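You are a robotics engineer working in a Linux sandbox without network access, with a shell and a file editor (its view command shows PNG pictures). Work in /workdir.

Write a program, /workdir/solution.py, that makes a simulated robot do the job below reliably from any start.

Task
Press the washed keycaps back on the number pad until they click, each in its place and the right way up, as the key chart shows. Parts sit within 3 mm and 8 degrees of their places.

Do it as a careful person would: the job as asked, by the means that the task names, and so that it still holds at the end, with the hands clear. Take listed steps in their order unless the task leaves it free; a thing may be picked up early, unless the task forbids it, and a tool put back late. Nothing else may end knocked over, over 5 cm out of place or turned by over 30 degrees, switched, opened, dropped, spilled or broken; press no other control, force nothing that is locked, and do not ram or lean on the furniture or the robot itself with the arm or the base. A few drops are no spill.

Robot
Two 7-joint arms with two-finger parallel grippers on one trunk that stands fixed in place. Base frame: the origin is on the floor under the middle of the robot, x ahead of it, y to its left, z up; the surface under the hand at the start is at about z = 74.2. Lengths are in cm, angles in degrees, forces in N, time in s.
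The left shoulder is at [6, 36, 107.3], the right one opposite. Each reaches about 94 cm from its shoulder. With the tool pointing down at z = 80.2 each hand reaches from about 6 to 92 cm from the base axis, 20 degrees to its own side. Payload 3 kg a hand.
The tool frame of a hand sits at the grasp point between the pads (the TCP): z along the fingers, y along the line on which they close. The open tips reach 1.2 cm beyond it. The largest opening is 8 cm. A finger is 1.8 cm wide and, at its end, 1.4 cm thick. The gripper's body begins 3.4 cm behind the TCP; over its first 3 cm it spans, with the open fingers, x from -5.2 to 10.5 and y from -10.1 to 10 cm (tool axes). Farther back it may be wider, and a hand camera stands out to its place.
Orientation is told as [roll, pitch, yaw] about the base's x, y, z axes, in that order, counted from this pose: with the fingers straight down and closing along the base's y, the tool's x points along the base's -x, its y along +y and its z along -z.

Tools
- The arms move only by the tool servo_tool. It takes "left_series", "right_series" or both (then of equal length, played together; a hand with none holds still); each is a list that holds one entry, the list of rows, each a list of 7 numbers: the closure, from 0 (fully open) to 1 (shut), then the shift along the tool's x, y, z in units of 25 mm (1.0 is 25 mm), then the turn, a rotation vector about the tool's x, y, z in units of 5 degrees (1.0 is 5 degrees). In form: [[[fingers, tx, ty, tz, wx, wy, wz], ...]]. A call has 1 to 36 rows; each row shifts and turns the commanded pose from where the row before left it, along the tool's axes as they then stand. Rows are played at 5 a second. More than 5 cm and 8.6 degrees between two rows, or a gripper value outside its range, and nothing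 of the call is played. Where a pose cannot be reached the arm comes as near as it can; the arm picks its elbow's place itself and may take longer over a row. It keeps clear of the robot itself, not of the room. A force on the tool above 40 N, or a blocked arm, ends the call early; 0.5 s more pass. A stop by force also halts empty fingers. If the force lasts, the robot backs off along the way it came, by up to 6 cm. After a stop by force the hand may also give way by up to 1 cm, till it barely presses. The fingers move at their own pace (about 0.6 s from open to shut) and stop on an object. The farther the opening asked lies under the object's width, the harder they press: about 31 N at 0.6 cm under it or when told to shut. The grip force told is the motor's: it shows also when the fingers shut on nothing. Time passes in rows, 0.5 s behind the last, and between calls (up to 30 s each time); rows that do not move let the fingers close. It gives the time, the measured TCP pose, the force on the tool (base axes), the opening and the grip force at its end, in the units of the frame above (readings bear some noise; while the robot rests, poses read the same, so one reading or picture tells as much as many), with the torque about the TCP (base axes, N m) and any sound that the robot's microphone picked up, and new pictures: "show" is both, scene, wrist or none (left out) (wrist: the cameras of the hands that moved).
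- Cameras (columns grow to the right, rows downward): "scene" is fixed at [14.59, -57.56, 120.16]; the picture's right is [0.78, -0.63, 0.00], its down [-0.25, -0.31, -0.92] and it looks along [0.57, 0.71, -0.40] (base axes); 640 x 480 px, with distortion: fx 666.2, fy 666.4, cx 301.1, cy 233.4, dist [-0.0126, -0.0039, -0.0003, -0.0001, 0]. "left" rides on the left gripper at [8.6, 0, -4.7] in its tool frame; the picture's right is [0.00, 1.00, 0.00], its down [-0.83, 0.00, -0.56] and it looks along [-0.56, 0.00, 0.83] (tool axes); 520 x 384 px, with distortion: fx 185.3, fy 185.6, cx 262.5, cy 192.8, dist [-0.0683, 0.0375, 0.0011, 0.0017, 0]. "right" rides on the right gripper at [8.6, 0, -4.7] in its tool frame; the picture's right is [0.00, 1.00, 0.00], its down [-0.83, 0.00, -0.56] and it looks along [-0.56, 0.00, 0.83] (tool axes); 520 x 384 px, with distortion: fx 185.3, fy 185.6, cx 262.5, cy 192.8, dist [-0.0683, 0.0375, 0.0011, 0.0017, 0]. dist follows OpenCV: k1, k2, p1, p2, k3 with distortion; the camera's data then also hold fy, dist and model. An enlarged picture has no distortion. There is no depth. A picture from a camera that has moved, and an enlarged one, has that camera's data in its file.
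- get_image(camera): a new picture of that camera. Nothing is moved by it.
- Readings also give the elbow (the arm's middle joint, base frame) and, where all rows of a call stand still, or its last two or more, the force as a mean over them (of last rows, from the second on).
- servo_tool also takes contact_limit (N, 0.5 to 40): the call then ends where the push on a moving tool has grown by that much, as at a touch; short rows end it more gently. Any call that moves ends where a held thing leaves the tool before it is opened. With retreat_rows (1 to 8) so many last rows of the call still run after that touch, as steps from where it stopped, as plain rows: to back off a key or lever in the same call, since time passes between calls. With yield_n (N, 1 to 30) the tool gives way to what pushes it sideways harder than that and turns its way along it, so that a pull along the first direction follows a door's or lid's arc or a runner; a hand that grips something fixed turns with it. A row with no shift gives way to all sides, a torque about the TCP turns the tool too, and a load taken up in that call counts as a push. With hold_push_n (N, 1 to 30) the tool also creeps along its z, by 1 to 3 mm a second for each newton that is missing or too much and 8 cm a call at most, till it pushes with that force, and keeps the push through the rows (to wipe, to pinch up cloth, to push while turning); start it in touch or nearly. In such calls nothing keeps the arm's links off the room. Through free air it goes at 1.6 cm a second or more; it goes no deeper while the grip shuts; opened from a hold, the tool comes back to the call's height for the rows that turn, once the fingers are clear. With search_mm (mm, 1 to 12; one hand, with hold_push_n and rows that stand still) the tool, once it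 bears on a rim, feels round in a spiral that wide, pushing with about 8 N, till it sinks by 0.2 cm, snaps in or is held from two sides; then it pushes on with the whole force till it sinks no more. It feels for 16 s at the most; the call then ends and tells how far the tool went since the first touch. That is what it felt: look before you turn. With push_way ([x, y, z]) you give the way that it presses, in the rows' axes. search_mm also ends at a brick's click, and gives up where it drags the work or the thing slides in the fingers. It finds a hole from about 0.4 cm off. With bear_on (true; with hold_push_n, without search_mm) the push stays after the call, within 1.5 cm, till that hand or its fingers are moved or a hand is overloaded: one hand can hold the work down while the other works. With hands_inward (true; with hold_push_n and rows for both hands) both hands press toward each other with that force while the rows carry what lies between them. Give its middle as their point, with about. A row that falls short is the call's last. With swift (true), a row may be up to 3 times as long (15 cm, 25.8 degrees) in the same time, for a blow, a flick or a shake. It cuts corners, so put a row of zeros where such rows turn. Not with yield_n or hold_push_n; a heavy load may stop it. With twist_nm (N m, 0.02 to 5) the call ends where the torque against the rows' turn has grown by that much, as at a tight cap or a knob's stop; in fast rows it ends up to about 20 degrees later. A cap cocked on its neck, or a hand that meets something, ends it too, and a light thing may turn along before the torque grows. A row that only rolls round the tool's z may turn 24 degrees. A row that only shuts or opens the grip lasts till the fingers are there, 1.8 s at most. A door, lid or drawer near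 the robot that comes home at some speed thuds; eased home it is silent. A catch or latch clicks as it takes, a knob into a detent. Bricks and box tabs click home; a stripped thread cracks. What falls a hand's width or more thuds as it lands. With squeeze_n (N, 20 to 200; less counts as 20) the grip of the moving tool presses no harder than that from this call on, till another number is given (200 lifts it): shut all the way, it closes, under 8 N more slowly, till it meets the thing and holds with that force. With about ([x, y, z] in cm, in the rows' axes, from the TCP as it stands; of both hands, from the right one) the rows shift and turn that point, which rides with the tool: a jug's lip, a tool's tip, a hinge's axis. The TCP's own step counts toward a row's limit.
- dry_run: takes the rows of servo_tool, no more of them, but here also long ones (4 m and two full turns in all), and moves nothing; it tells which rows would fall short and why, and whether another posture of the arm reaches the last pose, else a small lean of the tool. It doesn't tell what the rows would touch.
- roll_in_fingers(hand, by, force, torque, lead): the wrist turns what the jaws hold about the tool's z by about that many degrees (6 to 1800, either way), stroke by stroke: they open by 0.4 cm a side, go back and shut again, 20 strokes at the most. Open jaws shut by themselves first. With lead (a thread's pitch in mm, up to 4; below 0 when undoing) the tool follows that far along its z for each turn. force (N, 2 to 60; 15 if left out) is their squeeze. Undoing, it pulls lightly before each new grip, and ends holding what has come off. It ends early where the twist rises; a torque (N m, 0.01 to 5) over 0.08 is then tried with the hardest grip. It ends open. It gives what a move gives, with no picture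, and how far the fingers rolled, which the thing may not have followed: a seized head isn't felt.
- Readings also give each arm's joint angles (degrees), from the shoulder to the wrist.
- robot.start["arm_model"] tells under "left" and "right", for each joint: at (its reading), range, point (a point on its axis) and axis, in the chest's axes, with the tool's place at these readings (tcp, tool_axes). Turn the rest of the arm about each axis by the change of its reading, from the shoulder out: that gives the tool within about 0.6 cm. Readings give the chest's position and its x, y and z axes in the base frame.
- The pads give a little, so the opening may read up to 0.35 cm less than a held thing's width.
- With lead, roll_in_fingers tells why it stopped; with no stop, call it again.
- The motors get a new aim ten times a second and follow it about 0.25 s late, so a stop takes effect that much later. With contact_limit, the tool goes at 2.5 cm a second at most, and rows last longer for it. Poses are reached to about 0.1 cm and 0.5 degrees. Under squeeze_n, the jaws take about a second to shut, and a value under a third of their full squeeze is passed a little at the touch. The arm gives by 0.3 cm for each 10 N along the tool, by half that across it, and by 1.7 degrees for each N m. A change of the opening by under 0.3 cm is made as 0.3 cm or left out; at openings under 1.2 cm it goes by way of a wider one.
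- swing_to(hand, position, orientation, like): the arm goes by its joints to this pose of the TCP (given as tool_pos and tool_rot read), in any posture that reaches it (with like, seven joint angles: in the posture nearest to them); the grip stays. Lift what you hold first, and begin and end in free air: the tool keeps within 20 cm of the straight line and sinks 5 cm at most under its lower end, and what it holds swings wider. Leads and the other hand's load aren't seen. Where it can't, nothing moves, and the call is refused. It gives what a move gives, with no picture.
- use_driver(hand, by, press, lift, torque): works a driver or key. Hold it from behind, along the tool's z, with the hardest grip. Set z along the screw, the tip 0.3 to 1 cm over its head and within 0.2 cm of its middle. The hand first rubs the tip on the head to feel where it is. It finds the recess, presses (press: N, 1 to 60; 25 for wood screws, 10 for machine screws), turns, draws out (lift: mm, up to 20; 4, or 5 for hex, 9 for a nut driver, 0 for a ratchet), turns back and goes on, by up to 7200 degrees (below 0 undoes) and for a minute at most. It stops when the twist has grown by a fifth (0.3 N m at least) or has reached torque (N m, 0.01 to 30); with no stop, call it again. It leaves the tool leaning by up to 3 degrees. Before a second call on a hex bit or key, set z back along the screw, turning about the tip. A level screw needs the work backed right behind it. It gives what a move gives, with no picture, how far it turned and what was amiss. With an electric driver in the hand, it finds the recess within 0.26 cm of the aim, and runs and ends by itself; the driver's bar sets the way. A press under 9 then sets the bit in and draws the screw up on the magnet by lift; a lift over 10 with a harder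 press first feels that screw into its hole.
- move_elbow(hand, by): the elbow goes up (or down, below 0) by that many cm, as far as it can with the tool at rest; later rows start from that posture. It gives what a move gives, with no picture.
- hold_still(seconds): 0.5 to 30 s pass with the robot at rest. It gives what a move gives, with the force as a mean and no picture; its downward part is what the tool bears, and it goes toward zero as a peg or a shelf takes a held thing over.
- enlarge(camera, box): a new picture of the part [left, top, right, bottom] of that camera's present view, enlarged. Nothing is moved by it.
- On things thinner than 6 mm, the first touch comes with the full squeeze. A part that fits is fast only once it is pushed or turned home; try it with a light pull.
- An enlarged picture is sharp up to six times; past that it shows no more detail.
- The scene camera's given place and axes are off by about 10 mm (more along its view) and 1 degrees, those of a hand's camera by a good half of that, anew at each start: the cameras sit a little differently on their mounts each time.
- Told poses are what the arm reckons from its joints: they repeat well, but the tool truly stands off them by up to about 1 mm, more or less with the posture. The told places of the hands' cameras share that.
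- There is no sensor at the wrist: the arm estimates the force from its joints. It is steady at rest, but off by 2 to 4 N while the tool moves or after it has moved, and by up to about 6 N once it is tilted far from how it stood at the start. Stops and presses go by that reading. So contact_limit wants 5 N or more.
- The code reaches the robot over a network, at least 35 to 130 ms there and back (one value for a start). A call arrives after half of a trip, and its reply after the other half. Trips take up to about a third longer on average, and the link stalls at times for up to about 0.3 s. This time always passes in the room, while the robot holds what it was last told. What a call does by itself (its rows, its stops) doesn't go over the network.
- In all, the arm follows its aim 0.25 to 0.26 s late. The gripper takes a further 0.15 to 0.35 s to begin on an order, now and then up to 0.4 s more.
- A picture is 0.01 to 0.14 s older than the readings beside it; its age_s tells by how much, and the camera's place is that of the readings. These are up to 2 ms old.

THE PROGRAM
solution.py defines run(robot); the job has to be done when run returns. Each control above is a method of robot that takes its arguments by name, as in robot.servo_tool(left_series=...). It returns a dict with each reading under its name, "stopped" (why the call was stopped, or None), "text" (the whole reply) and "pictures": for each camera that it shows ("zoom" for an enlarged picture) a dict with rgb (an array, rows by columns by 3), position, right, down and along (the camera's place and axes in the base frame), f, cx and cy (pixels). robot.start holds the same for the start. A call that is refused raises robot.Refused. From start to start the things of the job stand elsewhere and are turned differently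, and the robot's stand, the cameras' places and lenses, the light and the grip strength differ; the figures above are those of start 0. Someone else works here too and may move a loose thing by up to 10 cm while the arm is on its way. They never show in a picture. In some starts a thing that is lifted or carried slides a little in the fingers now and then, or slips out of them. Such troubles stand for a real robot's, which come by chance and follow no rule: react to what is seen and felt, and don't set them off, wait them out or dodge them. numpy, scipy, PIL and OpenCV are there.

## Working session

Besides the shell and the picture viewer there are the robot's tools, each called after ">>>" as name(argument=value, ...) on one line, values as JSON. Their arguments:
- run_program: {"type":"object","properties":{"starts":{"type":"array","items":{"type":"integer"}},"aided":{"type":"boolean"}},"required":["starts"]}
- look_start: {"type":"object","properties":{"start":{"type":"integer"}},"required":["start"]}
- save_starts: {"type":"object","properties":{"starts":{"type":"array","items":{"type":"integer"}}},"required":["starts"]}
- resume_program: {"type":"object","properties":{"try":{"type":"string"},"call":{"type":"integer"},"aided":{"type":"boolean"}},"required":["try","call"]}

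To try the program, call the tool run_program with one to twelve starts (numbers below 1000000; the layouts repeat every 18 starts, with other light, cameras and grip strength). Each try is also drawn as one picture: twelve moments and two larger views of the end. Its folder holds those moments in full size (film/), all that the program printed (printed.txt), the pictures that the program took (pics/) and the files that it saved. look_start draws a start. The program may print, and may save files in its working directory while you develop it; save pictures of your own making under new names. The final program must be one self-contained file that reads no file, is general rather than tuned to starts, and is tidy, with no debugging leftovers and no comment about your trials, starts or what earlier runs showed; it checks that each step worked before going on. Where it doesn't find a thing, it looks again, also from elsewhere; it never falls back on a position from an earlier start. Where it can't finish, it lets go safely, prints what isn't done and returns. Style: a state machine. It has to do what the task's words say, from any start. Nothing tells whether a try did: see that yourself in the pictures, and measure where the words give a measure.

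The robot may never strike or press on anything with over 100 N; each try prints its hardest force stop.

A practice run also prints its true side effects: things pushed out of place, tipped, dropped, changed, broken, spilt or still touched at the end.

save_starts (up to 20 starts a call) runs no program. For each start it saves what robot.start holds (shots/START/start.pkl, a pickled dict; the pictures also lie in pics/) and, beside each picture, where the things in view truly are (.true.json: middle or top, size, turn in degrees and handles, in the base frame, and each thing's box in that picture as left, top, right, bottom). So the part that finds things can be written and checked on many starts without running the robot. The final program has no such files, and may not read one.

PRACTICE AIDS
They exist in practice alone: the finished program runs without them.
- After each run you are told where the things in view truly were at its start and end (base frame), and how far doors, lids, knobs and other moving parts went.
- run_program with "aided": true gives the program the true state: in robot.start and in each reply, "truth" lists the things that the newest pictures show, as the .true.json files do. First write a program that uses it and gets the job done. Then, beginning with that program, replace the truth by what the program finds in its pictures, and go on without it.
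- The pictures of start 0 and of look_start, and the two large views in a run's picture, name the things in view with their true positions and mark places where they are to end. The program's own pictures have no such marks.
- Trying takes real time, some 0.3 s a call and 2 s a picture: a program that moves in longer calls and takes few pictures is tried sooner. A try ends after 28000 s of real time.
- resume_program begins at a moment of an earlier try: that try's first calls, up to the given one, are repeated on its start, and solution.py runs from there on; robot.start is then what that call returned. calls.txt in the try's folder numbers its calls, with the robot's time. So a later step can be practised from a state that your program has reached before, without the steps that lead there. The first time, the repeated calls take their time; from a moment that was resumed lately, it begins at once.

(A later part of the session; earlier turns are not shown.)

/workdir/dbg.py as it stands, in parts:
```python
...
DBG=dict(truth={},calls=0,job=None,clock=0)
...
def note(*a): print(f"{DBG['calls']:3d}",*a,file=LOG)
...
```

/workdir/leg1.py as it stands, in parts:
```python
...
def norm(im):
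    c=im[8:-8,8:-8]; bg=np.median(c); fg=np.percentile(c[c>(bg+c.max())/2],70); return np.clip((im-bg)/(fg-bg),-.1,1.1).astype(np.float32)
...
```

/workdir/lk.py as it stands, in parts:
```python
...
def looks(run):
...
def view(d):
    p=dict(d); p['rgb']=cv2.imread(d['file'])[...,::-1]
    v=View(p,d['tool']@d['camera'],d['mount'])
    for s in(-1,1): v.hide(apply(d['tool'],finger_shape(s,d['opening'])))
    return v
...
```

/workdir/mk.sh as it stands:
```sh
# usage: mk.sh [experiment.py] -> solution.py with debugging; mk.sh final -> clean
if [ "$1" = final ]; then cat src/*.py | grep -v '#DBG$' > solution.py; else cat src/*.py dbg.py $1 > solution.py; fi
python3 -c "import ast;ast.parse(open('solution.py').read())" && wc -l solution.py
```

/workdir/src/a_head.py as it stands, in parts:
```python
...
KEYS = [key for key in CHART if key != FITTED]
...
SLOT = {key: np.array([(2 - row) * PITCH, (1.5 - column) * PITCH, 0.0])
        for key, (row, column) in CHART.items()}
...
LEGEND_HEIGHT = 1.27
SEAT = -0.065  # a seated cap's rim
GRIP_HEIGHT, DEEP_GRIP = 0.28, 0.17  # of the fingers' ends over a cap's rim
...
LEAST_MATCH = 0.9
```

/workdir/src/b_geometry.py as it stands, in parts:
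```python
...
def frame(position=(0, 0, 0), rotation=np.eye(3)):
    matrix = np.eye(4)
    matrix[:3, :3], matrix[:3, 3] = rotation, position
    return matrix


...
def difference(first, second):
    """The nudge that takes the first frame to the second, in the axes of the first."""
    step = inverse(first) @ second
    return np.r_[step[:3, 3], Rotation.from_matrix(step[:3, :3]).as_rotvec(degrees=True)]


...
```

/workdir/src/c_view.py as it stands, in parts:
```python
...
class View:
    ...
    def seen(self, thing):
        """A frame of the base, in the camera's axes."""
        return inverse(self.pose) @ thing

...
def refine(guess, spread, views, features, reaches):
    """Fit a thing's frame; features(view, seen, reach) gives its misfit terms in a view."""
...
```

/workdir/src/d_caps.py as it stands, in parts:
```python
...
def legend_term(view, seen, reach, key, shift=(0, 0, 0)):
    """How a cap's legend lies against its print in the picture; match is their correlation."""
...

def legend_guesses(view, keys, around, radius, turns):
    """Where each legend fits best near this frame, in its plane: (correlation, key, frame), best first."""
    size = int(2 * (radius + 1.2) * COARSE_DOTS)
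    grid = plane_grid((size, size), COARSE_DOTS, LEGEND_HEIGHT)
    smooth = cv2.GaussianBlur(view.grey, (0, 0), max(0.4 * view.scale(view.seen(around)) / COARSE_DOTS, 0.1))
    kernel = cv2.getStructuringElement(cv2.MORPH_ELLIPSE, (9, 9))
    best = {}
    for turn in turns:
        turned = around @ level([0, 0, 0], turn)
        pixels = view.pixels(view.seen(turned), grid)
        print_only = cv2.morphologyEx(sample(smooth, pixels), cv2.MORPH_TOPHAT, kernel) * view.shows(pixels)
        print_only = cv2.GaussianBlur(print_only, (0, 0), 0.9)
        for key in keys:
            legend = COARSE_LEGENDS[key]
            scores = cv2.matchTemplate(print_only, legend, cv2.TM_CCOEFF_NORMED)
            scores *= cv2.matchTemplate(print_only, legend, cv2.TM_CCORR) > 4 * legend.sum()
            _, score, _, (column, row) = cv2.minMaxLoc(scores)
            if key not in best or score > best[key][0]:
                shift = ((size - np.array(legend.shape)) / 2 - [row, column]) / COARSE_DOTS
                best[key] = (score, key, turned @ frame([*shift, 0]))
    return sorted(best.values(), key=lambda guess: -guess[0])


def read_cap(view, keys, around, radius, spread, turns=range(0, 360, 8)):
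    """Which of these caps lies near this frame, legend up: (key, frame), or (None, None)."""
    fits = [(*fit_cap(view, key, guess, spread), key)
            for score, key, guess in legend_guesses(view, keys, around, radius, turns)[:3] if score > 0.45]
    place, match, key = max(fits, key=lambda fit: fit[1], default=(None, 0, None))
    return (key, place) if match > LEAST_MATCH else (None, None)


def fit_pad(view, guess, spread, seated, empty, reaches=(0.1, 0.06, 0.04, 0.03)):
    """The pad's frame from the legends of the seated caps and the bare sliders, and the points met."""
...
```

```bash
cd /workdir && cat src/f_arm.py src/g_plan.py
```

```text
# ---------------------------------------------------------------- the arms

def shell(box, spacing):
    """Points on the faces of a box."""
    axes = [np.linspace(low, high, int(np.ceil((high - low) / spacing)) + 1) for low, high in box]
    points = np.array(list(itertools.product(*axes)))
    return points[np.isclose(points[..., None], np.array(box)).any(axis=(1, 2))]


HAND_BODY = np.vstack([shell(box, 1.4) for box in HAND_BOXES])
FINGER_END = shell(((-FINGER_HALF, FINGER_HALF), (0, FINGER_THICK), (-1.0, TIP)), 0.35)


def finger_ends(opening):
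    """Points on the ends of both fingers, in the tool's axes."""
    return np.vstack([(FINGER_END + [0, opening / 2, 0]) * [1, side, 1] for side in (-1, 1)])


def finger_shape(side, opening):
    """A whole finger's corners in the tool's axes; side is 1 or -1."""
    sections = ((TIP, FINGER_HALF, 0.0, FINGER_THICK), (-1.0, 1.0, 0.0, 1.6), (-3.4, 1.2, 1.0, 3.2))
    return np.array([[edge * half, side * (opening / 2 + y), z]
                     for z, half, inner, outer in sections for edge in (-1, 1) for y in (inner, outer)])


class Arm:
    """One arm with its hand and camera."""

    def __init__(self, robot, side):
        self.robot, self.side = robot, side
        self.outward = 1 if side == "left" else -1
        self.readings = robot.start
        model = robot.start["arm_model"][side]
        self.shoulder = np.add(robot.start["chest position"], model["point"][0])
        self.wrist_range = np.sort(np.multiply(model["range"][6], self.outward))
        self.lens = robot.start["pictures"][side]
        self.camera = inverse(self.tool) @ camera_frame(self.lens)
        self.mount = np.eye(4)
        self.pad = None  # the pad as this arm has it
        self.closure = 0.0
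        self.aim = tool_pose(self.tool, 0.0)  # the commanded pose, which the rows continue
        self.doubt = 1.0  # the variance of that, over the variance of a pose at rest

    @property
    def tool(self):
        return tool_frame(np.r_[self.readings[self.side + "_tool_pos"], self.readings[self.side + "_tool_rot"]])

    @property
    def pose(self):
        return tool_pose(self.tool, self.aim[5])

    @property
    def opening(self):
        return self.readings[self.side + "_opening"]

    @property
    def force(self):
        return np.array(self.readings[self.side + "_ft_force"])

    def spare_reach(self, pose):
        """The cm left before the arm is stretched; below zero also where the wrist can't turn so far."""
        tool = tool_frame(pose)
        axis = tool[:3, 2]
        inward = self.shoulder - (tool[:3, 3] - WRIST_TO_TCP * axis)
        across = inward - (inward @ axis) * axis
        stretch = np.hypot(np.linalg.norm(across) - WRIST_OFFSET, inward @ axis)
        nominal = pose[5] - heading(pose[:3] - self.shoulder)
        turn = nominal + wrap(np.degrees(np.arctan2(across @ tool[:3, 1], across @ tool[:3, 0])) - nominal)
        low, high = self.wrist_range
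        return min(ARM_LENGTH - stretch, (turn - low - 4) / 3, (high - 4 - turn) / 3)

    def pose_for(self, tool):
        """The pose of a tool frame, with the yaw inside the wrist's range if it can be."""
        return tool_pose(tool, self.wrist_range.mean() + heading(tool[:3, 3] - self.shoulder))

    def move(self, *poses, opening=None, step=4.0, rest=0, loaded=False, **options):
        """Go through these poses, then stand for some rows; returns why it stopped, or None."""
        if opening is not None:
            self.closure = float(np.clip(1 - opening / FULL_OPENING, 0, 1))
        track = [self.aim]
        for pose in poses:
            track += steps_between(track[-1], pose, step, min(8.0, 4.0 * step))
        track += track[-1:] * rest
        frames = [tool_frame(pose) for pose in track]
        rows = [[self.closure, *(difference(*pair) / ROW_UNITS).tolist()] for pair in zip(frames, frames[1:])]
        self.doubt += (apart(track[0], track[-1]) / 20) ** 2
        for first in range(0, len(rows), MOST_ROWS):
            self.readings = self.robot.servo_tool(**{self.side + "_series": [rows[first:first + MOST_ROWS]]},
                                                  **options)
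            self.aim = track[min(first + MOST_ROWS, len(rows))]
            if self.readings["stopped"]:
                self.aim, self.doubt = self.pose, 100.0
                return self.readings["stopped"]
        lag = self.pose - self.aim
        if rest >= 2 and not loaded:
            if np.abs(lag[:3]).max() > 0.2 or np.abs(lag[3:]).max() > 1:
                self.doubt = 100.0
            gain = self.doubt / (self.doubt + 1)
            self.aim, self.doubt = self.aim + gain * lag, gain + 0.1
        return None

    def ease_down(self, pose, **options):
        """Come down onto a pose ever more slowly, which is how the motors meet it most closely."""
        return self.move(*(raised(pose, by) for by in (1.2, 0.85, 0.55, 0.3, 0.12, 0)), step=1.2, rest=4, **options)

    def press(self, pose):
        """From just above, push down past a pose step by step until something snaps; tells whether it did.

        The arm gives sideways under the load; each step makes up for that, so that the push is straight.
        """
        self.move(raised(pose, 0.3), step=0.5, rest=3)
        at_rest, aside, snapped = self.force, np.zeros(6), False
        for depth in np.arange(0.7, 3.1, 0.35):
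            stopped = self.move(raised(pose, -depth) + aside, step=0.4, rest=2, loaded=True)
            force = self.force - at_rest
            snapped = "snap" in self.readings["text"]
            note('    push', round(depth, 2), force, aside[:2], self.pose - pose, heard(self.readings), stopped)  #DBG
            if snapped or stopped or force[2] > MOST_PRESS:
                break
            aside[:2] += SIDE_GIVE * force[:2]
        self.move(raised(pose, 0.3), raised(pose, 2), step=1, rest=2)
        return snapped

    def look(self, points=None):
        """An enlarged picture of these points (of all in view, if none), with the fingers ruled out."""
        size = np.array(self.lens["rgb"].shape[1::-1])
        low, high = np.zeros(2), size - 1
        if points is not None:
            pixels = View(self.lens, self.tool @ self.camera, self.mount).project(points)
            middle = (pixels.min(axis=0) + pixels.max(axis=0)) / 2
            half = (size - 1) / 2 * np.clip((np.ptp(pixels, axis=0) / size).max(), 1 / MOST_ZOOM, 1)
            middle = np.clip(middle, half, size - 1 - half)
            low, high = middle - half, middle + half
        box = [int(round(edge)) for edge in (*low, *high)]
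        picture = self.robot.enlarge(camera=self.side, box=box)["pictures"]["zoom"]
        keep(self, picture)  #DBG
        view = View(picture, self.tool @ self.camera, self.mount)
        for side in (-1, 1):
            view.hide(apply(self.tool, finger_shape(side, self.opening)))
        return view


def steps_between(first, second, step, turn):
    change = np.asarray(second, float) - first
    count = int(np.ceil(max(np.linalg.norm(change[:3]) / step, np.abs(change[3:]).sum() / turn, 1)))
    return [first + change * (k + 1) / count for k in range(count)]


def raised(pose, by):
    return pose + np.array([0, 0, by, 0, 0, 0])


# ---------------------------------------------------------------- the room

def box_gaps(points, place, box):
    box = np.array(box)
    return (np.abs(apply(inverse(place), points) - box.mean(axis=1)) - np.ptp(box, axis=1) / 2).max(axis=1)


def cap_box(key):
    return *np.outer(CAP_HALF[key], [-1, 1]), (0, CAP_HEIGHT)


def box_around(point, half):
    return point + corners([(-half, half), (-half, half), (0, CAP_HEIGHT)])


class Room:
    """What is known to stand on the table, and the ways between it."""

    def __init__(self):
        self.table = TABLE
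        self.pad = None
        self.stand = None
        self.seated = {FITTED}
        self.loose = {}  # the frame of each loose cap that has been read
        self.spots = []  # the places of things that haven't

    def pad_parts(self):
        """The boxes that make up the pad, in its axes: (frame, box)."""
        parts = [(np.eye(4), (*PAD_BOX[:2], (PAD_BOX[2][0], 0)))]
        for key in CHART:
            parts.append((frame(SLOT[key] + [0, 0, SEAT]), cap_box(key)) if key in self.seated
                         else (frame(SLOT[key]), STEM_BOX))
        return parts

    def gap(self, points, but=None):
        """The least gap between these points and the stand, the pad and the loose things but one."""
        if self.stand is None:
            return np.inf
        gaps = [self.off_stand(points).min()]
        points = points[points[:, 2] < self.table + 5]
        if len(points):
            things = [(self.pad @ place, box) for place, box in self.pad_parts()]
            things += [(place, cap_box(key)) for key, place in self.loose.items() if key != but]
            things += [(frame(spot), SPOT_BOX) for spot in self.spots]
            middle = points.mean(axis=0)
            span = np.linalg.norm(points - middle, axis=1).max()
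            gaps += [box_gaps(points, place, box).min() for place, box in things
                     if apart(place[:, 3], middle) < span + np.ptp(box) + 3]
        return min(gaps)

    def clearance(self, pose):
        """The least gap between the hand's body and the things around."""
        points = apply(tool_frame(pose), HAND_BODY)
        return min(points[:, 2].min() - self.table, self.gap(np.vstack([points, pose[:3] + [0, 0, 4]])))

    def off_stand(self, points):
        ahead, left, up = apply(inverse(self.stand), points).T
        lean = np.radians(BOARD_LEAN)
        depth, half, height = np.max(STAND, axis=0)
        return np.max([up * np.sin(lean) - ahead * np.cos(lean), np.abs(left) - half,
                       ahead - depth, up - height], axis=0)

    def allows(self, arm, *poses, leeway=0.0):
        return (all(arm.spare_reach(pose) > SPARE_REACH - leeway for pose in poses)
                and all(self.clearance(pose) > SPARE_GAP - leeway for pose in poses))

    def viewpoint(self, arm, target, distance, angle, pitch=0, yaw=0):
        """A pose with the target this far from the camera and this many degrees off the tool's z, or None.

        The hand leans toward its shoulder and keeps farther off where it must.
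        """
        for lean, farther in ((0, 0), (15, 0), (30, 3), (45, 8)):
            sight = (distance + farther) * np.array([-np.sin(np.radians(angle)), 0, np.cos(np.radians(angle))])
            axes = euler(0, -lean, heading(target - arm.shoulder)) @ euler(0, pitch, yaw) @ FINGERS_DOWN
            pose = arm.pose_for(frame(target - axes @ (arm.camera[:3, 3] + sight), axes))
            if self.allows(arm, pose) and pose[2] > self.table + CRUISE_HEIGHT - 0.5 and pitch - lean > -60:
                return pose
        return None

    def route(self, arm, start, goal):
        """Waypoints that pass over the caps and the pad and keep off the stand, or None."""
        cruise = self.table + CRUISE_HEIGHT
        ends = [raised(pose, max(cruise - pose[2], 0)) for pose in (start, goal)]
        for pull, lift in ((0, 0), (5, 1), (10, 3), (16, 3), (24, 6)):
            inner = [raised(pose, lift) - np.r_[pull * direction(heading(pose[:3] - arm.shoulder)), 0, 0, 0]
                     for pose in ends]
            way = [ends[0], *(inner if pull else []), ends[1]]
            track = [pose for pair in zip(way, way[1:]) for pose in steps_between(*pair, 2.0, 8.0)]
            reach = min(SPARE_REACH, arm.spare_reach(ends[0])) - 0.3
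            gap = min(SPARE_GAP, self.clearance(ends[0])) - 0.1
            if all(arm.spare_reach(pose) > reach and self.clearance(pose) > gap for pose in track):
                way = [start, *way, goal]
                return [pose for before, pose in zip(way, way[1:]) if not np.allclose(before, pose)] or [goal]
        return None


# ---------------------------------------------------------------- choosing grips

# grip: the tool in the cap's axes; rest: the cap's frame at a stop on the table, None if it goes to the pad.
Plan = namedtuple("Plan", "key arm grip rest")


def grip_frame(turn, pitch, height=GRIP_HEIGHT, short=0.0):
    """The tool in a cap's axes, the fingers' lowest corner this high over the rim and so far short of the middle."""
    lean = np.radians(pitch)
    position = np.sign(pitch) * short * direction(turn)
    position[2] = height + TIP * np.cos(lean) + FINGER_HALF * abs(np.sin(lean))
    return tool_frame([*position, 0, pitch, turn])


# Grips that will do for bringing a cap nearer, the plainest first; askew, the fingers turn the cap as they shut.
FETCH_GRIPS = [grip_frame(turn + skew, pitch, DEEP_GRIP, short) for short, skew, pitch, turn in sorted(
    itertools.product((0, 0.6), (0, 10, -10, 20, -20, 30, -30), range(-25, 51, 5), (0, 90, 270, 180)),
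    key=lambda grip: 50 * grip[0] + 1.5 * abs(grip[1]) + abs(grip[2]))]


def grip_width(key, grip):
    return 2 * CAP_HALF[key] @ np.abs(grip[:2, 1])


def upright(cap):
    return level(cap[:3, 3], heading(cap[:, 0]))


def release_height(room, key, grip):
    """How low a cap can be held over its slot with the fingers clear of the pad, also as they open."""
    width = grip_width(key, grip)
    points = SLOT[key] + apply(grip, np.vstack([finger_ends(width), finger_ends(width + SLACK)]))
    height = LOW_RELEASE
    for place, box in room.pad_parts():
        over = box_gaps(points * [1, 1, 0], frame(place[:3, 3] * [1, 1, 0]), (*box[:2], (-9, 9))) < 0.05
        if over.any():
            height = max(height, place[2, 3] + box[2][1] + 0.1 - points[over, 2].min())
    return height


def can_take(room, arm, key, cap, grip, leeway=0.0):
    pose = arm.pose_for(cap @ grip)
    return (room.allows(arm, pose, raised(pose, LOOK_LIFT), leeway=leeway)
            and room.gap(apply(cap @ grip, finger_ends(grip_width(key, grip) + SLACK)), but=key) > 0.3 - leeway / 2)


def grips_for_slot(room, arms, key):
    """The (arm, grip) pairs that put a cap on its stem, with the least lean and from lowest down."""
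    for pitch in (0, 8, 16, -8, 24):
        options = []
        for turn, arm in itertools.product((0, 90, 270, 180), arms):
            grip = grip_frame(turn, pitch)
            height = release_height(room, key, grip)
            pose = arm.pose_for(room.pad @ frame(SLOT[key] + [0, 0, height]) @ grip)
            if room.allows(arm, pose, raised(pose, LOOK_LIFT)):
                options.append((height, arm, grip))
        if options:
            lowest = min(height for height, _, _ in options)
            return [(arm, grip) for height, arm, grip in options if height < lowest + 0.2]
    return []


def free_places(room, key):
    """Frames for a cap on the table beside the pad, well clear of everything."""
    for ahead, left in sorted(itertools.product(range(-16, 5, 2), range(-22, 23, 2)), key=lambda at: np.hypot(*at)):
        place = apply(room.pad, [ahead, left, -SLIDER_HEIGHT])
        if room.gap(box_around(place, 1.5), but=key) > 2.6:
            yield from (level(place, heading(room.pad[:, 0]) + turn) for turn in (0, 90, -90, 180))


def make_plan(room, arms, key):
    """How to bring a loose cap to its slot, or to a place from which that can be done; None if neither."""
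    cap = upright(room.loose[key])
    arms = sorted(arms, key=lambda arm: max(apart(arm.shoulder, cap[:, 3]), apart(arm.shoulder, room.pad[:, 3])))
    final = grips_for_slot(room, arms, key)
    for arm, grip in final:
        if can_take(room, arm, key, cap, grip):
            return Plan(key, arm, grip, None)
    for grip, arm in itertools.product(FETCH_GRIPS if final else [], arms):
        if can_take(room, arm, key, cap, grip):
            for rest in free_places(room, key):
                if can_take(room, arm, key, rest, grip) and any(
                        can_take(room, other, key, rest, other_grip) for other, other_grip in final):
                    return Plan(key, arm, grip, rest)
    return None


def press_poses(room, arms, key):
    """Each (arm, pose) that has the end of one open finger on a seated cap, and the other beside the keys."""
    for arm, turn, side in itertools.product(arms, (0, 180, 90, 270), (1, -1)):
        top = arm.pad @ level(SLOT[key] + [0, 0, SEAT + CAP_HEIGHT], turn)
        pose = arm.pose_for(top @ tool_frame([0, side * (FULL_OPENING + FINGER_THICK) / 2, TIP, 0, 0, 0]))
        if room.allows(arm, raised(pose, -1), raised(pose, 3)):
            yield arm, pose
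```

```bash
cd /workdir && cat src/h_job.py
```

```text
# ---------------------------------------------------------------- the job

# Distance, angle off the tool's z, pitch and yaw.
CALIBRATION_VIEWS = ((16, 34, 0, 0), (14, 5, 0, 0), (15, 25, 0, 75), (13, 45, 0, 75), (14, 20, 20, 0),
                     (15, 25, 0, -75), (13, 45, 0, -75), (14, 30, -20, 0), (22, 40, -25, 0))
SWEEP = ((58, 22), (82, 24), (82, -22), (58, -20), (58, 0), (84, 0), (76, 44), (76, -42), (44, 30), (44, -30))
MOST_TRIES = 8


class Job:
    """The state machine: each state is a method that returns the next one, or None at the end."""

    def __init__(self, robot):
        self.arms = [Arm(robot, side) for side in ("left", "right")]
        self.arm = self.arms[0]  # the one at work; the other is parked
        self.room = Room()
        self.plan = None
        self.held = None  # the cap's frame in the tool's axes
        self.tries = Counter()

    def run(self):
        state = self.find_pad
        state = getattr(self, DBG.get('first', 'find_pad'))  #DBG
        while state is not None:
            snapshot(self, state)  #DBG
            state = state()

    # ---- moving and looking

    def park(self, arm):
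        pose = np.array([56, 48 * arm.outward, 98, 0, 0, 0])
        arm.move(*self.room.route(arm, arm.aim, pose) or [raised(arm.aim, 10), pose], opening=FULL_OPENING, rest=1)

    def go(self, arm, pose, opening=None):
        """Bring a hand to a pose by a free way; tells whether it is there."""
        way = None if pose is None else self.room.route(arm, arm.aim, pose)
        if way is None:
            note('  no way', arm.side, arm.aim, pose) if pose is not None else 0  #DBG
            return False
        if arm is not self.arm:
            self.park(self.arm)
            self.arm = arm
        stopped = arm.move(*way, opening=opening, rest=2)
        if stopped or np.abs(arm.pose - pose).max() > 1: note('  go', arm.side, pose, arm.pose - pose, stopped)  #DBG
        return not stopped and np.linalg.norm(arm.pose[:3] - pose[:3]) < 1

    def lift(self, by, **options):
        return self.arm.move(raised(self.arm.aim, by), step=1.2, rest=2, **options)

    def visit(self, target, *sight):
        """Bring a camera to look at a place; tells whether one could."""
        arms = sorted(self.arms, key=lambda arm: apart(arm.shoulder, target) - 4 * (arm is self.arm))
        return any(self.go(arm, self.room.viewpoint(arm, target, *sight), FULL_OPENING) for arm in arms)

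    def missing(self):
        return [key for key in ORDER if key not in self.room.seated and key not in self.room.loose]

    def read_at(self, place, likely=None):
        """Read the cap at a place on the table and note where it lies; returns its key or None."""
        room = self.room
        view = self.arm.look(box_around(place, 2.6))
        around, spread = level(place, 0), [0.3, 0.3, 0.3, 3, 3, 5]
        key = None
        if likely is not None:
            key, cap = read_cap(view, [likely], upright(room.loose[likely]), 1.0, spread, range(-16, 17, 8))
        if key is None:
            key, cap = read_cap(view, set(KEYS) - room.seated, around, 1.5, spread)
        note('  read', key, place, truth_error(key, cap))  #DBG
        room.loose = {other: at for other, at in room.loose.items() if apart(at[:, 3], place) > 1.2}
        if key is not None:
            room.loose[key] = cap
            room.spots = [spot for spot in room.spots if apart(spot, cap[:, 3]) > 2]
        return key

    def scan(self, target):
        """Look over the table around a place and read the caps that are new there."""
        if not self.visit(np.r_[target[:2], self.room.table], 27, 20):
            return
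        room, view = self.room, self.arm.look()
        view.hide(apply(room.pad, corners(PAD_BOX)), 1)
        view.hide(apply(room.stand, STAND))
        eye = view.pose[:3, 3]
        for spot in loose_spots(view, room.table):
            slant = apart(spot, eye) / (eye[2] - room.table)
            if slant > 1.6 or any(apart(spot, cap[:, 3]) < 1.2 for cap in room.loose.values()):
                continue
            if slant > 1.1 or self.read_at(spot) is None:
                room.spots = [spot] + [other for other in room.spots if apart(spot, other) > 2]

    def examine(self, place):
        """Read the cap at a place from close by, and from another side if need be."""
        for yaw in (0, 70, -70):
            if self.visit(place, 14, 20, 0, yaw) and (key := self.read_at(place)) is not None:
                return key
        return None

    def look_at_slot(self, key):
        """A picture of the keys around a slot."""
        box = np.clip(SLOT[key] + corners([(-4, 4), (-4, 4), (0, 1.2)]), [-4.7, -3.8, 0], [4.7, 3.8, 2])
        return self.arm.look(apply(self.arm.pad, np.vstack([box, box_around(SLOT[key] + [0, 0, 3], 1.2)])
                                   if self.held is not None and self.held_height() > 2 else box))

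    def held_height(self):
        return (inverse(self.arm.pad) @ self.arm.tool @ self.held)[2, 3]

    def follow_pad(self, view, spread, reaches, without=None):
        """Put right the working arm's idea of the pad from a picture; tells whether it showed enough."""
        empty = [key for key in KEYS if key not in self.room.seated and key != without]
        pad, met = fit_pad(view, self.arm.pad, spread, self.room.seated, empty, reaches)
        note('  pad', met, difference(self.arm.pad, pad))  #DBG
        if met >= 40:
            self.arm.pad = pad
        return met >= 40

    def measure_hold(self):
        """Find how the cap sits in the fingers, with the table behind it; tells whether it was made out."""
        key, expected = self.plan.key, self.arm.tool @ self.held
        view = self.arm.look(apply(expected, CAP_SHAPE[key] * 1.6))
        cap, match = fit_cap(view, key, expected, [0.1, 0.1, 0.1, 1.5, 1.5, 2])
        if match < LEAST_MATCH:
            cap = read_cap(view, [key], expected, 0.8, [0.3, 0.3, 0.3, 10, 10, 10], range(-32, 33, 8))[1]
        note('  hold', round(match, 2), cap is not None and (difference(expected, cap), tool_pose(inverse(cap) @ self.arm.tool, 90)))  #DBG
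        if cap is not None:
            self.held = inverse(self.arm.tool) @ cap
        return cap is not None

    def hold_kept(self, view):
        """Whether a picture shows the cap's legend where it was in the fingers; the cap is then ruled out of it."""
        key, expected = self.plan.key, self.arm.tool @ self.held
        cap = refine(expected, [0.03, 0.03, 0.03, 0.5, 0.5, 0.5], [view],
                     lambda view, seen, reach: [legend_term(view, seen, reach, key)], (0.1, 0.05, 0.03))
        match = legend_term(view, view.seen(cap), 0.03, key).match
        view.hide(apply(expected, CAP_SHAPE[key]))
        shift = np.linalg.norm(np.subtract(*(apply(each, [0, 0, LEGEND_HEIGHT]) for each in (cap, expected))))
        note('  kept', round(match, 2), round(shift, 3))  #DBG
        return match > LEAST_MATCH and shift < 0.05

    # ---- states: getting to know the table

    def find_pad(self):
        for arm in self.arms:
            self.park(arm)
        for arm, y in zip(self.arms[::-1] * 2, (-5, 5, -28, 28)):
            if not self.go(arm, np.array([50, y, 97, 0, -25, 0])):
                continue
            wide = arm.look()
            place = spot_pad(wide)[1]
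            met, pad = match_grid(arm.look(box_around(place - [0, 0, 0.6], 7)), place[2], np.arange(-60, 61, 3))
            if met >= 10:
                pad = level(pad[:3, 3], heading(pad[:, 0]))
                stand, match = find_chart([wide], pad)
                note('  pad', met, pad[:3, 3], heading(pad[:, 0]), 'chart', stand[:3, 3], heading(stand[:, 0]), match)  #DBG
                if match > 0.5:
                    self.room.pad, self.room.stand = pad, stand
                    return self.calibrate
        print("The pad and its chart weren't found.")
        return self.finish

    def calibrate(self):
        """Find how each camera sits on its hand, from pictures of the pad."""
        room, wide = self.room, []
        for arm in sorted(self.arms, key=lambda arm: -apart(arm.shoulder, room.pad[:, 3])):
            views, sights = [], []
            for sight in CALIBRATION_VIEWS:
                if self.go(arm, room.viewpoint(arm, room.pad[:3, 3], *sight)):
                    view = arm.look(apply(room.pad, corners([(-5.5, 5.5), (-4.5, 4.5), (0, 0)])))
                    met, pad = match_grid(view, room.pad[2, 3], heading(room.pad[:, 0]) + np.arange(-6, 7, 3))
                    if met >= 8:
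                        views.append(view)
                        sights.append(pad)
            mount, pad, share = fit_mount(views, sights) if len(views) >= 3 else (None, None, 0)
            note('  mount', arm.side, len(views), round(share, 2), mount is not None and (difference(np.eye(4), mount), pad[:3, 3], heading(pad[:, 0])))  #DBG
            if share < 0.5:
                self.tries["calibrate"] += 1
                print(f"The {arm.side} camera didn't get a good enough look at the pad.")
                return self.find_pad if self.tries["calibrate"] < 3 else self.finish
            arm.mount, arm.pad, room.pad, room.table = mount, pad, pad, pad[2, 3] - SLIDER_HEIGHT
            if self.go(arm, np.array([52, pad[1, 3] + 6 * arm.outward, 97, 0, -25, 0])):
                wide.append(arm.look())
        stand, match = find_chart(wide, room.pad)
        note('  chart', stand[:3, 3], heading(stand[:, 0]), match)  #DBG
        if match > 0.5:
            room.stand = stand
        return self.survey

    def survey(self):
        """Look the table over until all caps are known."""
        for target in SWEEP[:4]:
            if self.missing():
                self.scan(np.array(target))
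        for target in SWEEP[4:]:
            for spot in list(self.room.spots):
                if self.missing() and self.tries[tuple(np.round(spot[:2] / 2))] < 1:
                    self.tries[tuple(np.round(spot[:2] / 2))] += 1
                    self.examine(spot)
            if self.missing():
                self.scan(np.array(target))
        note('  missing', self.missing(), 'spots', self.room.spots)  #DBG
        return self.choose

    # ---- states: one cap

    def choose(self):
        self.held = None
        for key in ORDER:
            if key in self.room.loose and self.tries[key] < MOST_TRIES:
                self.plan = make_plan(self.room, self.arms, key)
                if self.plan is not None:
                    note('==', key, self.plan.arm.side, tool_pose(self.plan.grip, 90), self.plan.rest is not None and self.plan.rest[:2, 3])  #DBG
                    self.tries[key] += 1
                    return self.approach
        if self.missing() and self.tries["survey"] < 2:
            self.tries["survey"] += 1
            return self.survey
        return self.finish

    def approach(self):
        """Stand over the cap and see that it still lies there."""
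        key, arm, grip, _ = self.plan
        cap = upright(self.room.loose[key])
        if not self.go(arm, raised(arm.pose_for(cap @ grip), LOOK_LIFT), grip_width(key, grip) + SLACK):
            return self.choose
        if self.read_at(cap[:3, 3], key) != key and self.examine(cap[:3, 3]) != key:
            self.room.loose.pop(key, None)
            self.scan(cap[:3, 3])
            return self.choose if key in self.room.loose else self.survey
        return self.grasp if can_take(self.room, arm, key, upright(self.room.loose[key]), grip, 0.3) else self.choose

    def grasp(self):
        key, arm, grip, rest = self.plan
        cap = upright(self.room.loose[key])
        pose = arm.pose_for(cap @ grip)
        if np.abs(raised(pose, LOOK_LIFT) - arm.aim).max() > 1:
            if not self.go(arm, raised(pose, LOOK_LIFT), grip_width(key, grip) + SLACK):
                return self.choose
        stopped = arm.move(raised(pose, 1.8), step=1.5) or arm.ease_down(pose, contact_limit=8)
        note('  down', stopped, arm.pose - pose)  #DBG
        if arm.pose[2] > pose[2] + 0.15:
            self.lift(LOOK_LIFT)
            self.scan(cap[:3, 3])
            return self.choose
        arm.move(opening=0, rest=4)
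        self.held = inverse(arm.tool) @ cap
        closed = arm.opening
        stopped = self.lift(3)
        note('  grip', closed, arm.opening, stopped)  #DBG
        if stopped or arm.opening < 1.3:
            return self.dropped
        del self.room.loose[key]
        return self.carry if self.measure_hold() and rest is None else self.set_down

    def regard(self):
        """The cap has slid in the fingers: take it off the pad and see how it sits now."""
        key, arm = self.plan[:2]
        self.tries[key] += 0.5
        if arm.opening > 1.3:
            for place in free_places(self.room, key):
                if self.go(arm, np.r_[place[:2, 3], self.room.table + 4.5, arm.aim[3:]]) or arm.opening < 1.3:
                    break
        if arm.opening < 1.3:
            return self.dropped
        return self.carry if self.measure_hold() and self.tries[key] < MOST_TRIES else self.set_down

    def set_down(self):
        """Put the cap on a free place of the table."""
        key, arm, _, rest = self.plan
        room, grip = self.room, inverse(self.held)
        for place in itertools.chain([] if rest is None else [rest], free_places(room, key)):
            pose = arm.pose_for(place @ grip)
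            lowest = apply(tool_frame(pose), finger_ends(arm.opening + SLACK))[:, 2].min()
            pose = raised(pose, max(0.08, room.table + 0.1 - lowest))
            if can_take(room, arm, key, place, grip, 0.3) and room.route(arm, arm.aim, raised(pose, 1.8)):
                if not self.go(arm, raised(pose, 1.8)):
                    return self.dropped
                arm.ease_down(pose, contact_limit=8)
                arm.move(opening=arm.opening + SLACK, rest=4)
                room.loose[key] = place
                self.lift(LOOK_LIFT)
                self.read_at(place[:3, 3], key)
                return self.choose
        return self.finish

    def slot_pose(self, height):
        return self.arm.pose_for(self.arm.pad @ frame(SLOT[self.plan.key] + [0, 0, height]) @ inverse(self.held))

    def carry(self):
        """Bring the cap over its slot and look at both."""
        key, arm = self.plan[:2]
        if not self.room.allows(arm, self.slot_pose(3.2), leeway=0.3):
            return self.set_down
        if not self.go(arm, self.slot_pose(3.2)):
            return self.dropped if arm.opening < 1.3 else self.set_down
        view = self.look_at_slot(key)
        if not self.hold_kept(view):
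            return self.regard
        if not self.follow_pad(view, [0.1, 0.1, 0.1, 0.1, 0.1, 0.2], (0.15, 0.1, 0.06, 0.04, 0.03)):
            return self.set_down
        return self.align

    def align(self):
        """Lower the cap until it is right over its stem."""
        key, arm = self.plan[:2]
        for attempt in range(8):
            height = release_height(self.room, key, inverse(self.held))
            pose = self.slot_pose(height)
            if height > 1.2 or not self.room.allows(arm, pose, leeway=0.3):
                break
            stopped = arm.ease_down(pose)
            if arm.opening < 1.3:
                return self.dropped
            view = self.look_at_slot(key)
            if stopped or not self.hold_kept(view):
                return self.regard
            self.follow_pad(view, [0.03, 0.03, 0.03, 0.02, 0.02, 0.05], (0.05, 0.04, 0.03))
            miss = difference(arm.pad @ frame(SLOT[key] + [0, 0, height]), arm.tool @ self.held)
            note('  MISS', round(height, 2), miss)  #DBG
            if np.hypot(*miss[:2]) < 0.05 + 0.005 * attempt and abs(miss[2]) < 0.1 and np.abs(miss[3:]).max() < 2:
                return self.release
        self.lift(3)
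        return self.set_down

    def release(self):
        self.arm.move(opening=self.arm.opening + SLACK, rest=4)
        self.held = None
        self.lift(LOOK_LIFT)
        return self.inspect

    def inspect(self):
        """See how the cap lies on its stem."""
        key, arm = self.plan[:2]
        view = self.look_at_slot(key)
        self.follow_pad(view, [0.05, 0.05, 0.05, 0.05, 0.05, 0.1], (0.06, 0.04, 0.03), without=key)
        slot = arm.pad @ frame(SLOT[key])
        cap = read_cap(view, [key], slot @ frame([0, 0, 0.1]), 1.0, [0.3, 0.3, 0.2, 10, 10, 10], range(-16, 17, 8))[1]
        lie = None if cap is None else difference(slot, cap)
        note('  LIE', lie)  #DBG
        if cap is not None and np.hypot(*lie[:2]) < 0.2 and lie[2] < 0.3 and np.abs(lie[3:]).max() < 8:
            return self.press
        return self.finish

    def press(self):
        """Press the cap with one finger until it snaps."""
        key, room = self.plan.key, self.room
        options = sorted(press_poses(room, self.arms, key),
                         key=lambda option: (option[0] is not self.arm, abs(option[1][5] - self.arm.aim[5]) // 45,
                                             apart(option[1], option[0].shoulder)))
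        for arm, pose in options:
            if not self.go(arm, raised(pose, 1.2), FULL_OPENING):
                continue
            if arm.press(pose):
                room.seated.add(key)
                return self.choose
            break
        return self.finish

    def dropped(self):
        note('  DROPPED', self.arm.pose, self.arm.readings['stopped'])  #DBG
        key = self.plan.key
        self.room.loose.pop(key, None)
        self.held = None
        self.lift(3, opening=FULL_OPENING)
        self.scan(self.arm.pose[:3])
        return self.choose if key in self.room.loose else self.survey

    def finish(self):
        self.lift(3)
        self.park(self.arm)
        left = [key for key in KEYS if key not in self.room.seated]
        print("Not pressed on: " + ", ".join(left) if left else "All keycaps are pressed on.")


def run(robot):
    robot = Tap(robot)  #DBG
    Job(robot).run()
```

```bash
cd /workdir && cat dbg.py lk.py res.py; cat dev.py; ls runs; python3 lk.py 015 410; tail -30 runs/015*/log.txt
```

```text
import pickle, sys, re, time
np.set_printoptions(suppress=True,linewidth=200,precision=2,sign=' ')
DBG=dict(truth={},calls=0,job=None,clock=0)
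class Tap:
    def __init__(s,robot): s.r=robot; s.start=robot.start; s.Refused=robot.Refused; s.upd(robot.start)
    def upd(s,r):
        for t in r.get('truth') or []: DBG['truth'][t['name'].split()[0]]=t
        DBG['clock']=r.get('clock',DBG['clock'])
    def __getattr__(s,name):
        def call(**k):
            DBG['calls']+=1; r=getattr(s.r,name)(**k); s.upd(r)
            if name!='enlarge' and (h:=heard(r)) and sys._getframe(2).f_code.co_name!='press': note('  heard',h)
            return r
        return call
def heard(r): return re.findall(r'heard[^\n]*',r['text'])
LOG=open('log.txt','w',buffering=1)
def note(*a): print(f"{DBG['calls']:3d}",*a,file=LOG)
def truth_error(key,cap):
    t=DBG['truth'].get(key)
    if t is None or cap is None: return ''
    return 'err',apply(cap,[0,0,.6])-t['centre'],round(wrap(heading(cap[:,0])+90-t['yaw']),1),round(tilt_of(cap)),t['tilt']
def keep(arm,picture):
    f=sys._getframe(2); names=[]; job=None
    while f is not None:
        if type(f.f_locals.get('self')).__name__ in('Job','Exp'): job=f.f_locals['self']; names.append(f.f_code.co_name)
        f=f.f_back
    d={k:v for k,v in picture.items() if k!='rgb'}
    d.update(hand=arm.side,tool=arm.tool,camera=arm.camera,mount=arm.mount,opening=arm.opening,pad=arm.pad,names=names,truth=dict(DBG['truth']),
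             held=job.held,key=job.plan and job.plan.key,seated=set(job.room.seated),loose=dict(job.room.loose),stand=job.room.stand,table=job.room.table)
    with open('looks.pkl','ab') as o: pickle.dump((DBG['calls'],d),o)
def snapshot(job,state):
    note('>',state.__name__,job.plan and job.plan.key,f"t={DBG['clock']:.0f}")
    arms=[{k:v for k,v in a.__dict__.items() if k not in('robot','readings','lens')} for a in job.arms]
    for a,b in zip(arms,job.arms): a['lens']={k:v for k,v in b.lens.items() if k!='rgb'}
    d={k:v for k,v in job.__dict__.items() if k not in('arms','arm','room','plan')}
    plan=job.plan and tuple(job.arms.index(x) if isinstance(x,Arm) else x for x in job.plan)
    with open('states.pkl','ab') as o: pickle.dump((DBG['calls'],state.__name__,pickle.dumps((d,arms,job.arms.index(job.arm),job.room.__dict__,plan,DBG['truth']))),o)
def restore(robot,blob,calls,first,cls=None):
    d,arms,i,room,plan,truth=pickle.loads(base64.b64decode(blob)); DBG.update(truth=truth,calls=calls,first=first); robot=Tap(robot)
    A=[]
    for a in arms:
        b=Arm.__new__(Arm); b.__dict__.update(a,robot=robot,readings=robot.start); b.lens['rgb']=np.zeros((384,520,3),np.uint8); A.append(b)
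    if 'left_tool_pos' not in robot.start:
        r=robot.hold_still(seconds=.5)
        for b in A: b.readings=r
    real=globals()['Arm']; globals()['Arm']=lambda r,side: A[side=='right']
    job=(cls or Job)(robot); globals()['Arm']=real
    job.__dict__.update(d); job.arm=A[i]; job.room.__dict__.update(room)
    if plan: job.plan=Plan(plan[0],A[plan[1]],*plan[2:])
    return job
import dev,glob,sys,time; dev.load('a','b','c','d','f','g'); from dev import *
np.set_printoptions(suppress=True,linewidth=200,precision=2,sign=' ')
def looks(run):
    run=glob.glob(f'/workdir/runs/{run}*')[0]; out={}
    with open(run+'/looks.pkl','rb') as f:
        while True:
            try: n,d=pickle.load(f)
            except EOFError: break
            d['n']=n; d['run']=run; out[n]=d
    files=sorted(glob.glob(run+'/pics/*_zoom.png'),key=lambda f:int(f.split('/')[-1].split('_')[0]))
    assert abs(len(files)-len(out))<=1,(len(files),len(out))
    for d,f in zip(out.values(),files): d['file']=f
    return out
def view(d):
    p=dict(d); p['rgb']=cv2.imread(d['file'])[...,::-1]
    v=View(p,d['tool']@d['camera'],d['mount'])
    for s in(-1,1): v.hide(apply(d['tool'],finger_shape(s,d['opening'])))
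    return v
def pic(v,gain=1.3):
    im=np.clip((v.tone-40)*gain,0,255).astype(np.uint8)[...,::-1].copy()
    cv2.drawContours(im,cv2.findContours(v.hidden,cv2.RETR_LIST,cv2.CHAIN_APPROX_NONE)[0],-1,(0,255,255),1); return im
def dots(im,px,c=(0,255,0)):
    for q in px: cv2.circle(im,tuple(np.round(np.clip(q,-999,999)*8).astype(int)),7,c,-1,cv2.LINE_AA,3)
def outline(im,v,key,cap,c=(0,255,0)):
    cv2.polylines(im,[cv2.convexHull((v.project(apply(cap,CAP_SHAPE[key]))*8).astype(np.int32))],True,c,1,cv2.LINE_AA,3)
if __name__=='__main__':
    L=looks(sys.argv[1]); ims=[]; ns=[int(a) for a in sys.argv[2:]]
    for n in ns:
        d=L[n]; v=view(d); im=pic(v)
        if d['held'] is not None: outline(im,v,d['key'],d['tool']@d['held'])
        ims.append(im)
    mont(ims,3,'v/a.png',[f"{n} {L[n]['names'][-2] if len(L[n]['names'])>1 else ''} {L[n]['key']}" for n in ns])
# usage: res.py RUN CALL [state] [experiment.py] -> solution.py that resumes there
import sys,glob,pickle,base64,os
run=glob.glob(f'runs/{sys.argv[1]}*')[0]; call=int(sys.argv[2]); want=sys.argv[3] if len(sys.argv)>3 else '-'; S=[]
with open(run+'/states.pkl','rb') as f:
    while True:
        try: S.append(pickle.load(f))
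        except EOFError: break
S=[s for s in S if s[0]==call]; n,name,blob=next((s for s in S if s[1]==want),S[0]); name=name if want=='-' else want
extra=open(sys.argv[4]).read() if len(sys.argv)>4 else ''
open('/tmp/res_tail.py','w').write(extra+f"\ndef run(robot):\n    restore(robot,{base64.b64encode(blob)!r},{n},{name!r},globals().get('Exp')).run()\n")
os.system('sh mk.sh /tmp/res_tail.py'); print(run,n,name)
import glob,pickle,os,sys
def load(*parts):
    for f in sorted(glob.glob('/workdir/src/*.py')):
        if not parts or os.path.basename(f)[0] in parts: exec(compile(open(f).read(),f,'exec'),globals())
from mont import mont
def pk(f): return pickle.load(open(f,'rb'))
002_start1
003_start0
004_start0
005_start0
006_start0
007_start0
008_start0
009_start0
010_start12
011_start12
012_start12
013_start12
014_start12
015_start12
386   MISS 1.06 [-0.02 -0.01  0.03 -0.11 -0.    0.09]
386 > release two t=572
388 > inspect two t=575
389   pad 2989 [-0.01  0.   -0.    0.06 -0.02  0.11]
389   LIE [-0.05 -0.01  0.13  0.15 -0.4  -0.14]
389 > press two t=575
392     push 0.7 [-0.1  1.   7.9] [ 0.  0.] [ 0.05 -0.02 -0.27 -0.44 -0.15 -0.09] ['heard: click'] None
393     push 1.05 [-3.2  2.  13.5] [-0.    0.04] [ 0.07 -0.02 -0.32 -0.94 -0.15 -0.29] [] None
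394     push 1.4 [-1.9  0.8 19. ] [-0.13  0.12] [ 0.05  0.02 -0.39 -1.54 -0.35 -0.29] [] None
395     push 1.75 [-2.9  1.9 23.6] [-0.21  0.15] [ 0.03  0.04 -0.51 -1.84 -0.35 -0.39] ['heard: snap'] None
396 > choose two t=586
396 == eight left [ 0.    0.    1.48  0.    0.    0.  ] False
396 > approach eight t=586
398   read eight [ 64.98  23.09  74.18] ('err', array([ 0.04, -0.06,  0.06]), np.float64(-0.4), 0, 0)
398 > grasp eight t=592
400   down None [-0.04 -0.04  0.06 -0.1   0.1  -0.06]
402   grip 1.76 1.76 None
403   hold 0.99 (array([-0.04,  0.02,  0.05, -0.92,  0.35, -0.29]), array([ 0.07, -0.03,  1.49,  0.82, -0.25,  0.24]))
403 > carry eight t=598
405   kept 0.99 0.013
405   pad 3341 [-0.02 -0.02 -0.    0.02  0.16 -0.03]
405 > align eight t=604
407   kept 0.99 0.012
407   pad 2171 [ 0.    0.02  0.02  0.02 -0.02  0.04]
407   MISS 1.03 [ 0.01 -0.02  0.   -0.   -0.04  0.26]
407 > release eight t=607
409 > inspect eight t=611
410   pad 3929 [ 0.01 -0.   -0.01 -0.06 -0.   -0.02]
410   LIE [-0.24  0.    0.32 -0.32  1.06  0.2 ]
410 > finish eight t=611
```

View /workdir/v/a.png

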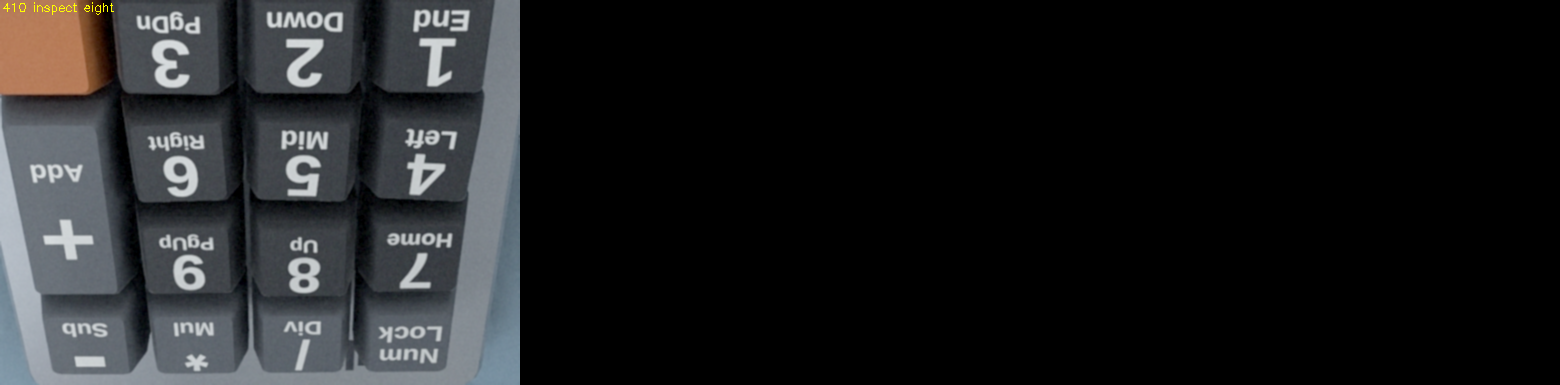

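```bash
cd /workdir && python3 - <<'E'
import re
p='src/d_caps.py'; s=open(p).read()
s=s.replace('''def legend_guesses(''','''def fit_legend(view, key, guess, spread, reaches=(0.15, 0.1, 0.05, 0.03)):
    """The same from the legend alone, for a cap whose outline is lost among others."""
    place = refine(guess, spread, [view], lambda view, seen, reach: [legend_term(view, seen, reach, key)], reaches)
    return place, legend_term(view, view.seen(place), 0.03, key).match


def legend_guesses(''',1)
open(p,'w').write(s)
E
cat > ins1.py <<'E'
from lk import *
for run in ('015','014'):
  L=looks(run)
  for n,d in L.items():
    if 'inspect' in d['names']:
        v=view(d); key=d['key']; empty=[k for k in KEYS if k not in d['seated'] and k!=key]
        pad,met=fit_pad(v,d['pad'],[0.05,0.05,0.05,0.05,0.05,0.1],d['seated'],empty,(0.06,0.04,0.03))
        slot=pad@frame(SLOT[key]+[0,0,.1])
        g=legend_guesses(v,[key],slot,0.6,range(-16,17,8))[0]
        a,m=fit_legend(v,key,g[2],[.3,.3,.03,10,10,10]); b,m2=fit_legend(v,key,g[2],[.3,.3,.3,10,10,10])
        print(n,key.ljust(6),round(g[0],2),round(m,3),difference(slot,a),difference(slot,b))
E
python3 ins1.py
```

```text
88 zero   0.99 0.998 [-0.01  0.01 -0.02  0.02  0.32 -0.33] [ 0.05  0.01 -0.07 -0.   -0.01 -0.35]
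110 point  0.98 0.994 [ 0.02 -0.02 -0.    0.61 -0.38 -2.87] [ 0.01  0.01 -0.04  0.81 -0.32 -2.83]
132 star   0.98 0.996 [-0.05 -0.02  0.01  0.04 -0.1  -0.13] [-0.09 -0.02  0.06  0.04  0.2  -0.12]
152 three  0.99 0.997 [-0.03 -0.01  0.01 -0.02  0.04 -1.06] [-0.07 -0.01  0.05 -0.02  0.29 -1.05]
173 six    0.98 0.995 [-0.03  0.    0.    0.02 -0.07  1.77] [-0.03  0.    0.    0.01 -0.05  1.77]
199 four   0.95 0.994 [-0.03  0.    0.    0.23 -0.16 -3.83] [-0.05  0.    0.02  0.22 -0.06 -3.82]
221 enter  0.99 0.993 [-0.01 -0.06  0.   -0.05 -0.2   0.17] [-0.01 -0.12  0.06 -0.35 -0.21  0.18]
243 minus  0.99 0.997 [-0.01 -0.02 -0.01 -0.15 -0.42 -0.94] [-0.01 -0.01 -0.02 -0.09 -0.4  -0.92]
265 slash  0.97 0.997 [ 0.02  0.04 -0.   -0.22 -0.27  0.04] [ 0.02  0.04 -0.01 -0.25 -0.27  0.05]
285 one    0.97 0.997 [-0.04  0.   -0.01  0.13  0.03 -0.46] [-0.01  0.   -0.04  0.14 -0.14 -0.46]
305 five   0.97 0.99 [-0.01 -0.01 -0.01  0.61  0.44 -1.11] [-0.01  0.01 -0.03  0.71  0.45 -1.11]
326 nine   0.97 0.997 [-0.03 -0.01 -0.01  0.08 -0.07 -1.92] [ 0.01 -0.01 -0.05  0.11 -0.28 -1.92]
347 seven  0.99 0.997 [-0.05  0.01 -0.01 -0.26  0.07  0.11] [-0.03  0.01 -0.03 -0.28 -0.05  0.1 ]
369 plus   0.98 0.996 [-0.04  0.   -0.01  0.06 -0.   -0.02] [-0.02  0.   -0.03  0.09 -0.15 -0.02]
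389 two    0.98 0.998 [-0.04 -0.02  0.   -0.04  0.01 -0.09] [-0.05 -0.02  0.01 -0.04  0.06 -0.09]
410 eight  0.99 0.998 [-0.05  0.02  0.    0.08 -0.19  0.11] [-0.07  0.01  0.03  0.09 -0.03  0.11]Traceback (most recent call last):
  File "/workdir/ins1.py", line 3, in <module>
    L=looks(run)
  File "/workdir/lk.py", line 5, in looks
    with open(run+'/looks.pkl','rb') as f:
         ~~~~^^^^^^^^^^^^^^^^^^^^^^^
FileNotFoundError: [Errno 2] No such file or directory: '/workdir/runs/014_start12/looks.pkl'
```

```bash
cd /workdir && python3 - <<'E'
p='src/h_job.py'; s=open(p).read()
s=s.replace('''        cap = refine(expected, [0.03, 0.03, 0.03, 0.5, 0.5, 0.5], [view],
                     lambda view, seen, reach: [legend_term(view, seen, reach, key)], (0.1, 0.05, 0.03))
        match = legend_term(view, view.seen(cap), 0.03, key).match
''','''        cap, match = fit_legend(view, key, expected, [0.03, 0.03, 0.03, 0.5, 0.5, 0.5])
''')
s=s.replace('''        slot = arm.pad @ frame(SLOT[key])
        cap = read_cap(view, [key], slot @ frame([0, 0, 0.1]), 1.0, [0.3, 0.3, 0.2, 10, 10, 10], range(-16, 17, 8))[1]
        lie = None if cap is None else difference(slot, cap)
        note('  LIE', lie)  #DBG
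        if cap is not None and np.hypot(*lie[:2]) < 0.2 and lie[2] < 0.3 and np.abs(lie[3:]).max() < 8:
''','''        slot = arm.pad @ frame(SLOT[key] + [0, 0, UNSNAPPED])
        guess = legend_guesses(view, [key], slot, 0.6, range(-16, 17, 8))[0][2]
        cap, match = fit_legend(view, key, guess, [0.3, 0.3, 0.05, 10, 10, 10])
        lie = difference(slot, cap)
        note('  LIE', round(match, 2), lie)  #DBG
        if match > LEAST_MATCH and np.linalg.norm(lie[:3]) < 0.2 and np.abs(lie[3:]).max() < 7:
''')
open(p,'w').write(s)
p='src/a_head.py'; s=open(p).read()
s=s.replace("SEAT = -0.065  # a seated cap's rim","SEAT, UNSNAPPED = -0.065, 0.1  # the rim of a seated cap, and of one that only rests on its stem")
open(p,'w').write(s)
E
sh mk.sh
```

```text
1415 solution.py
```

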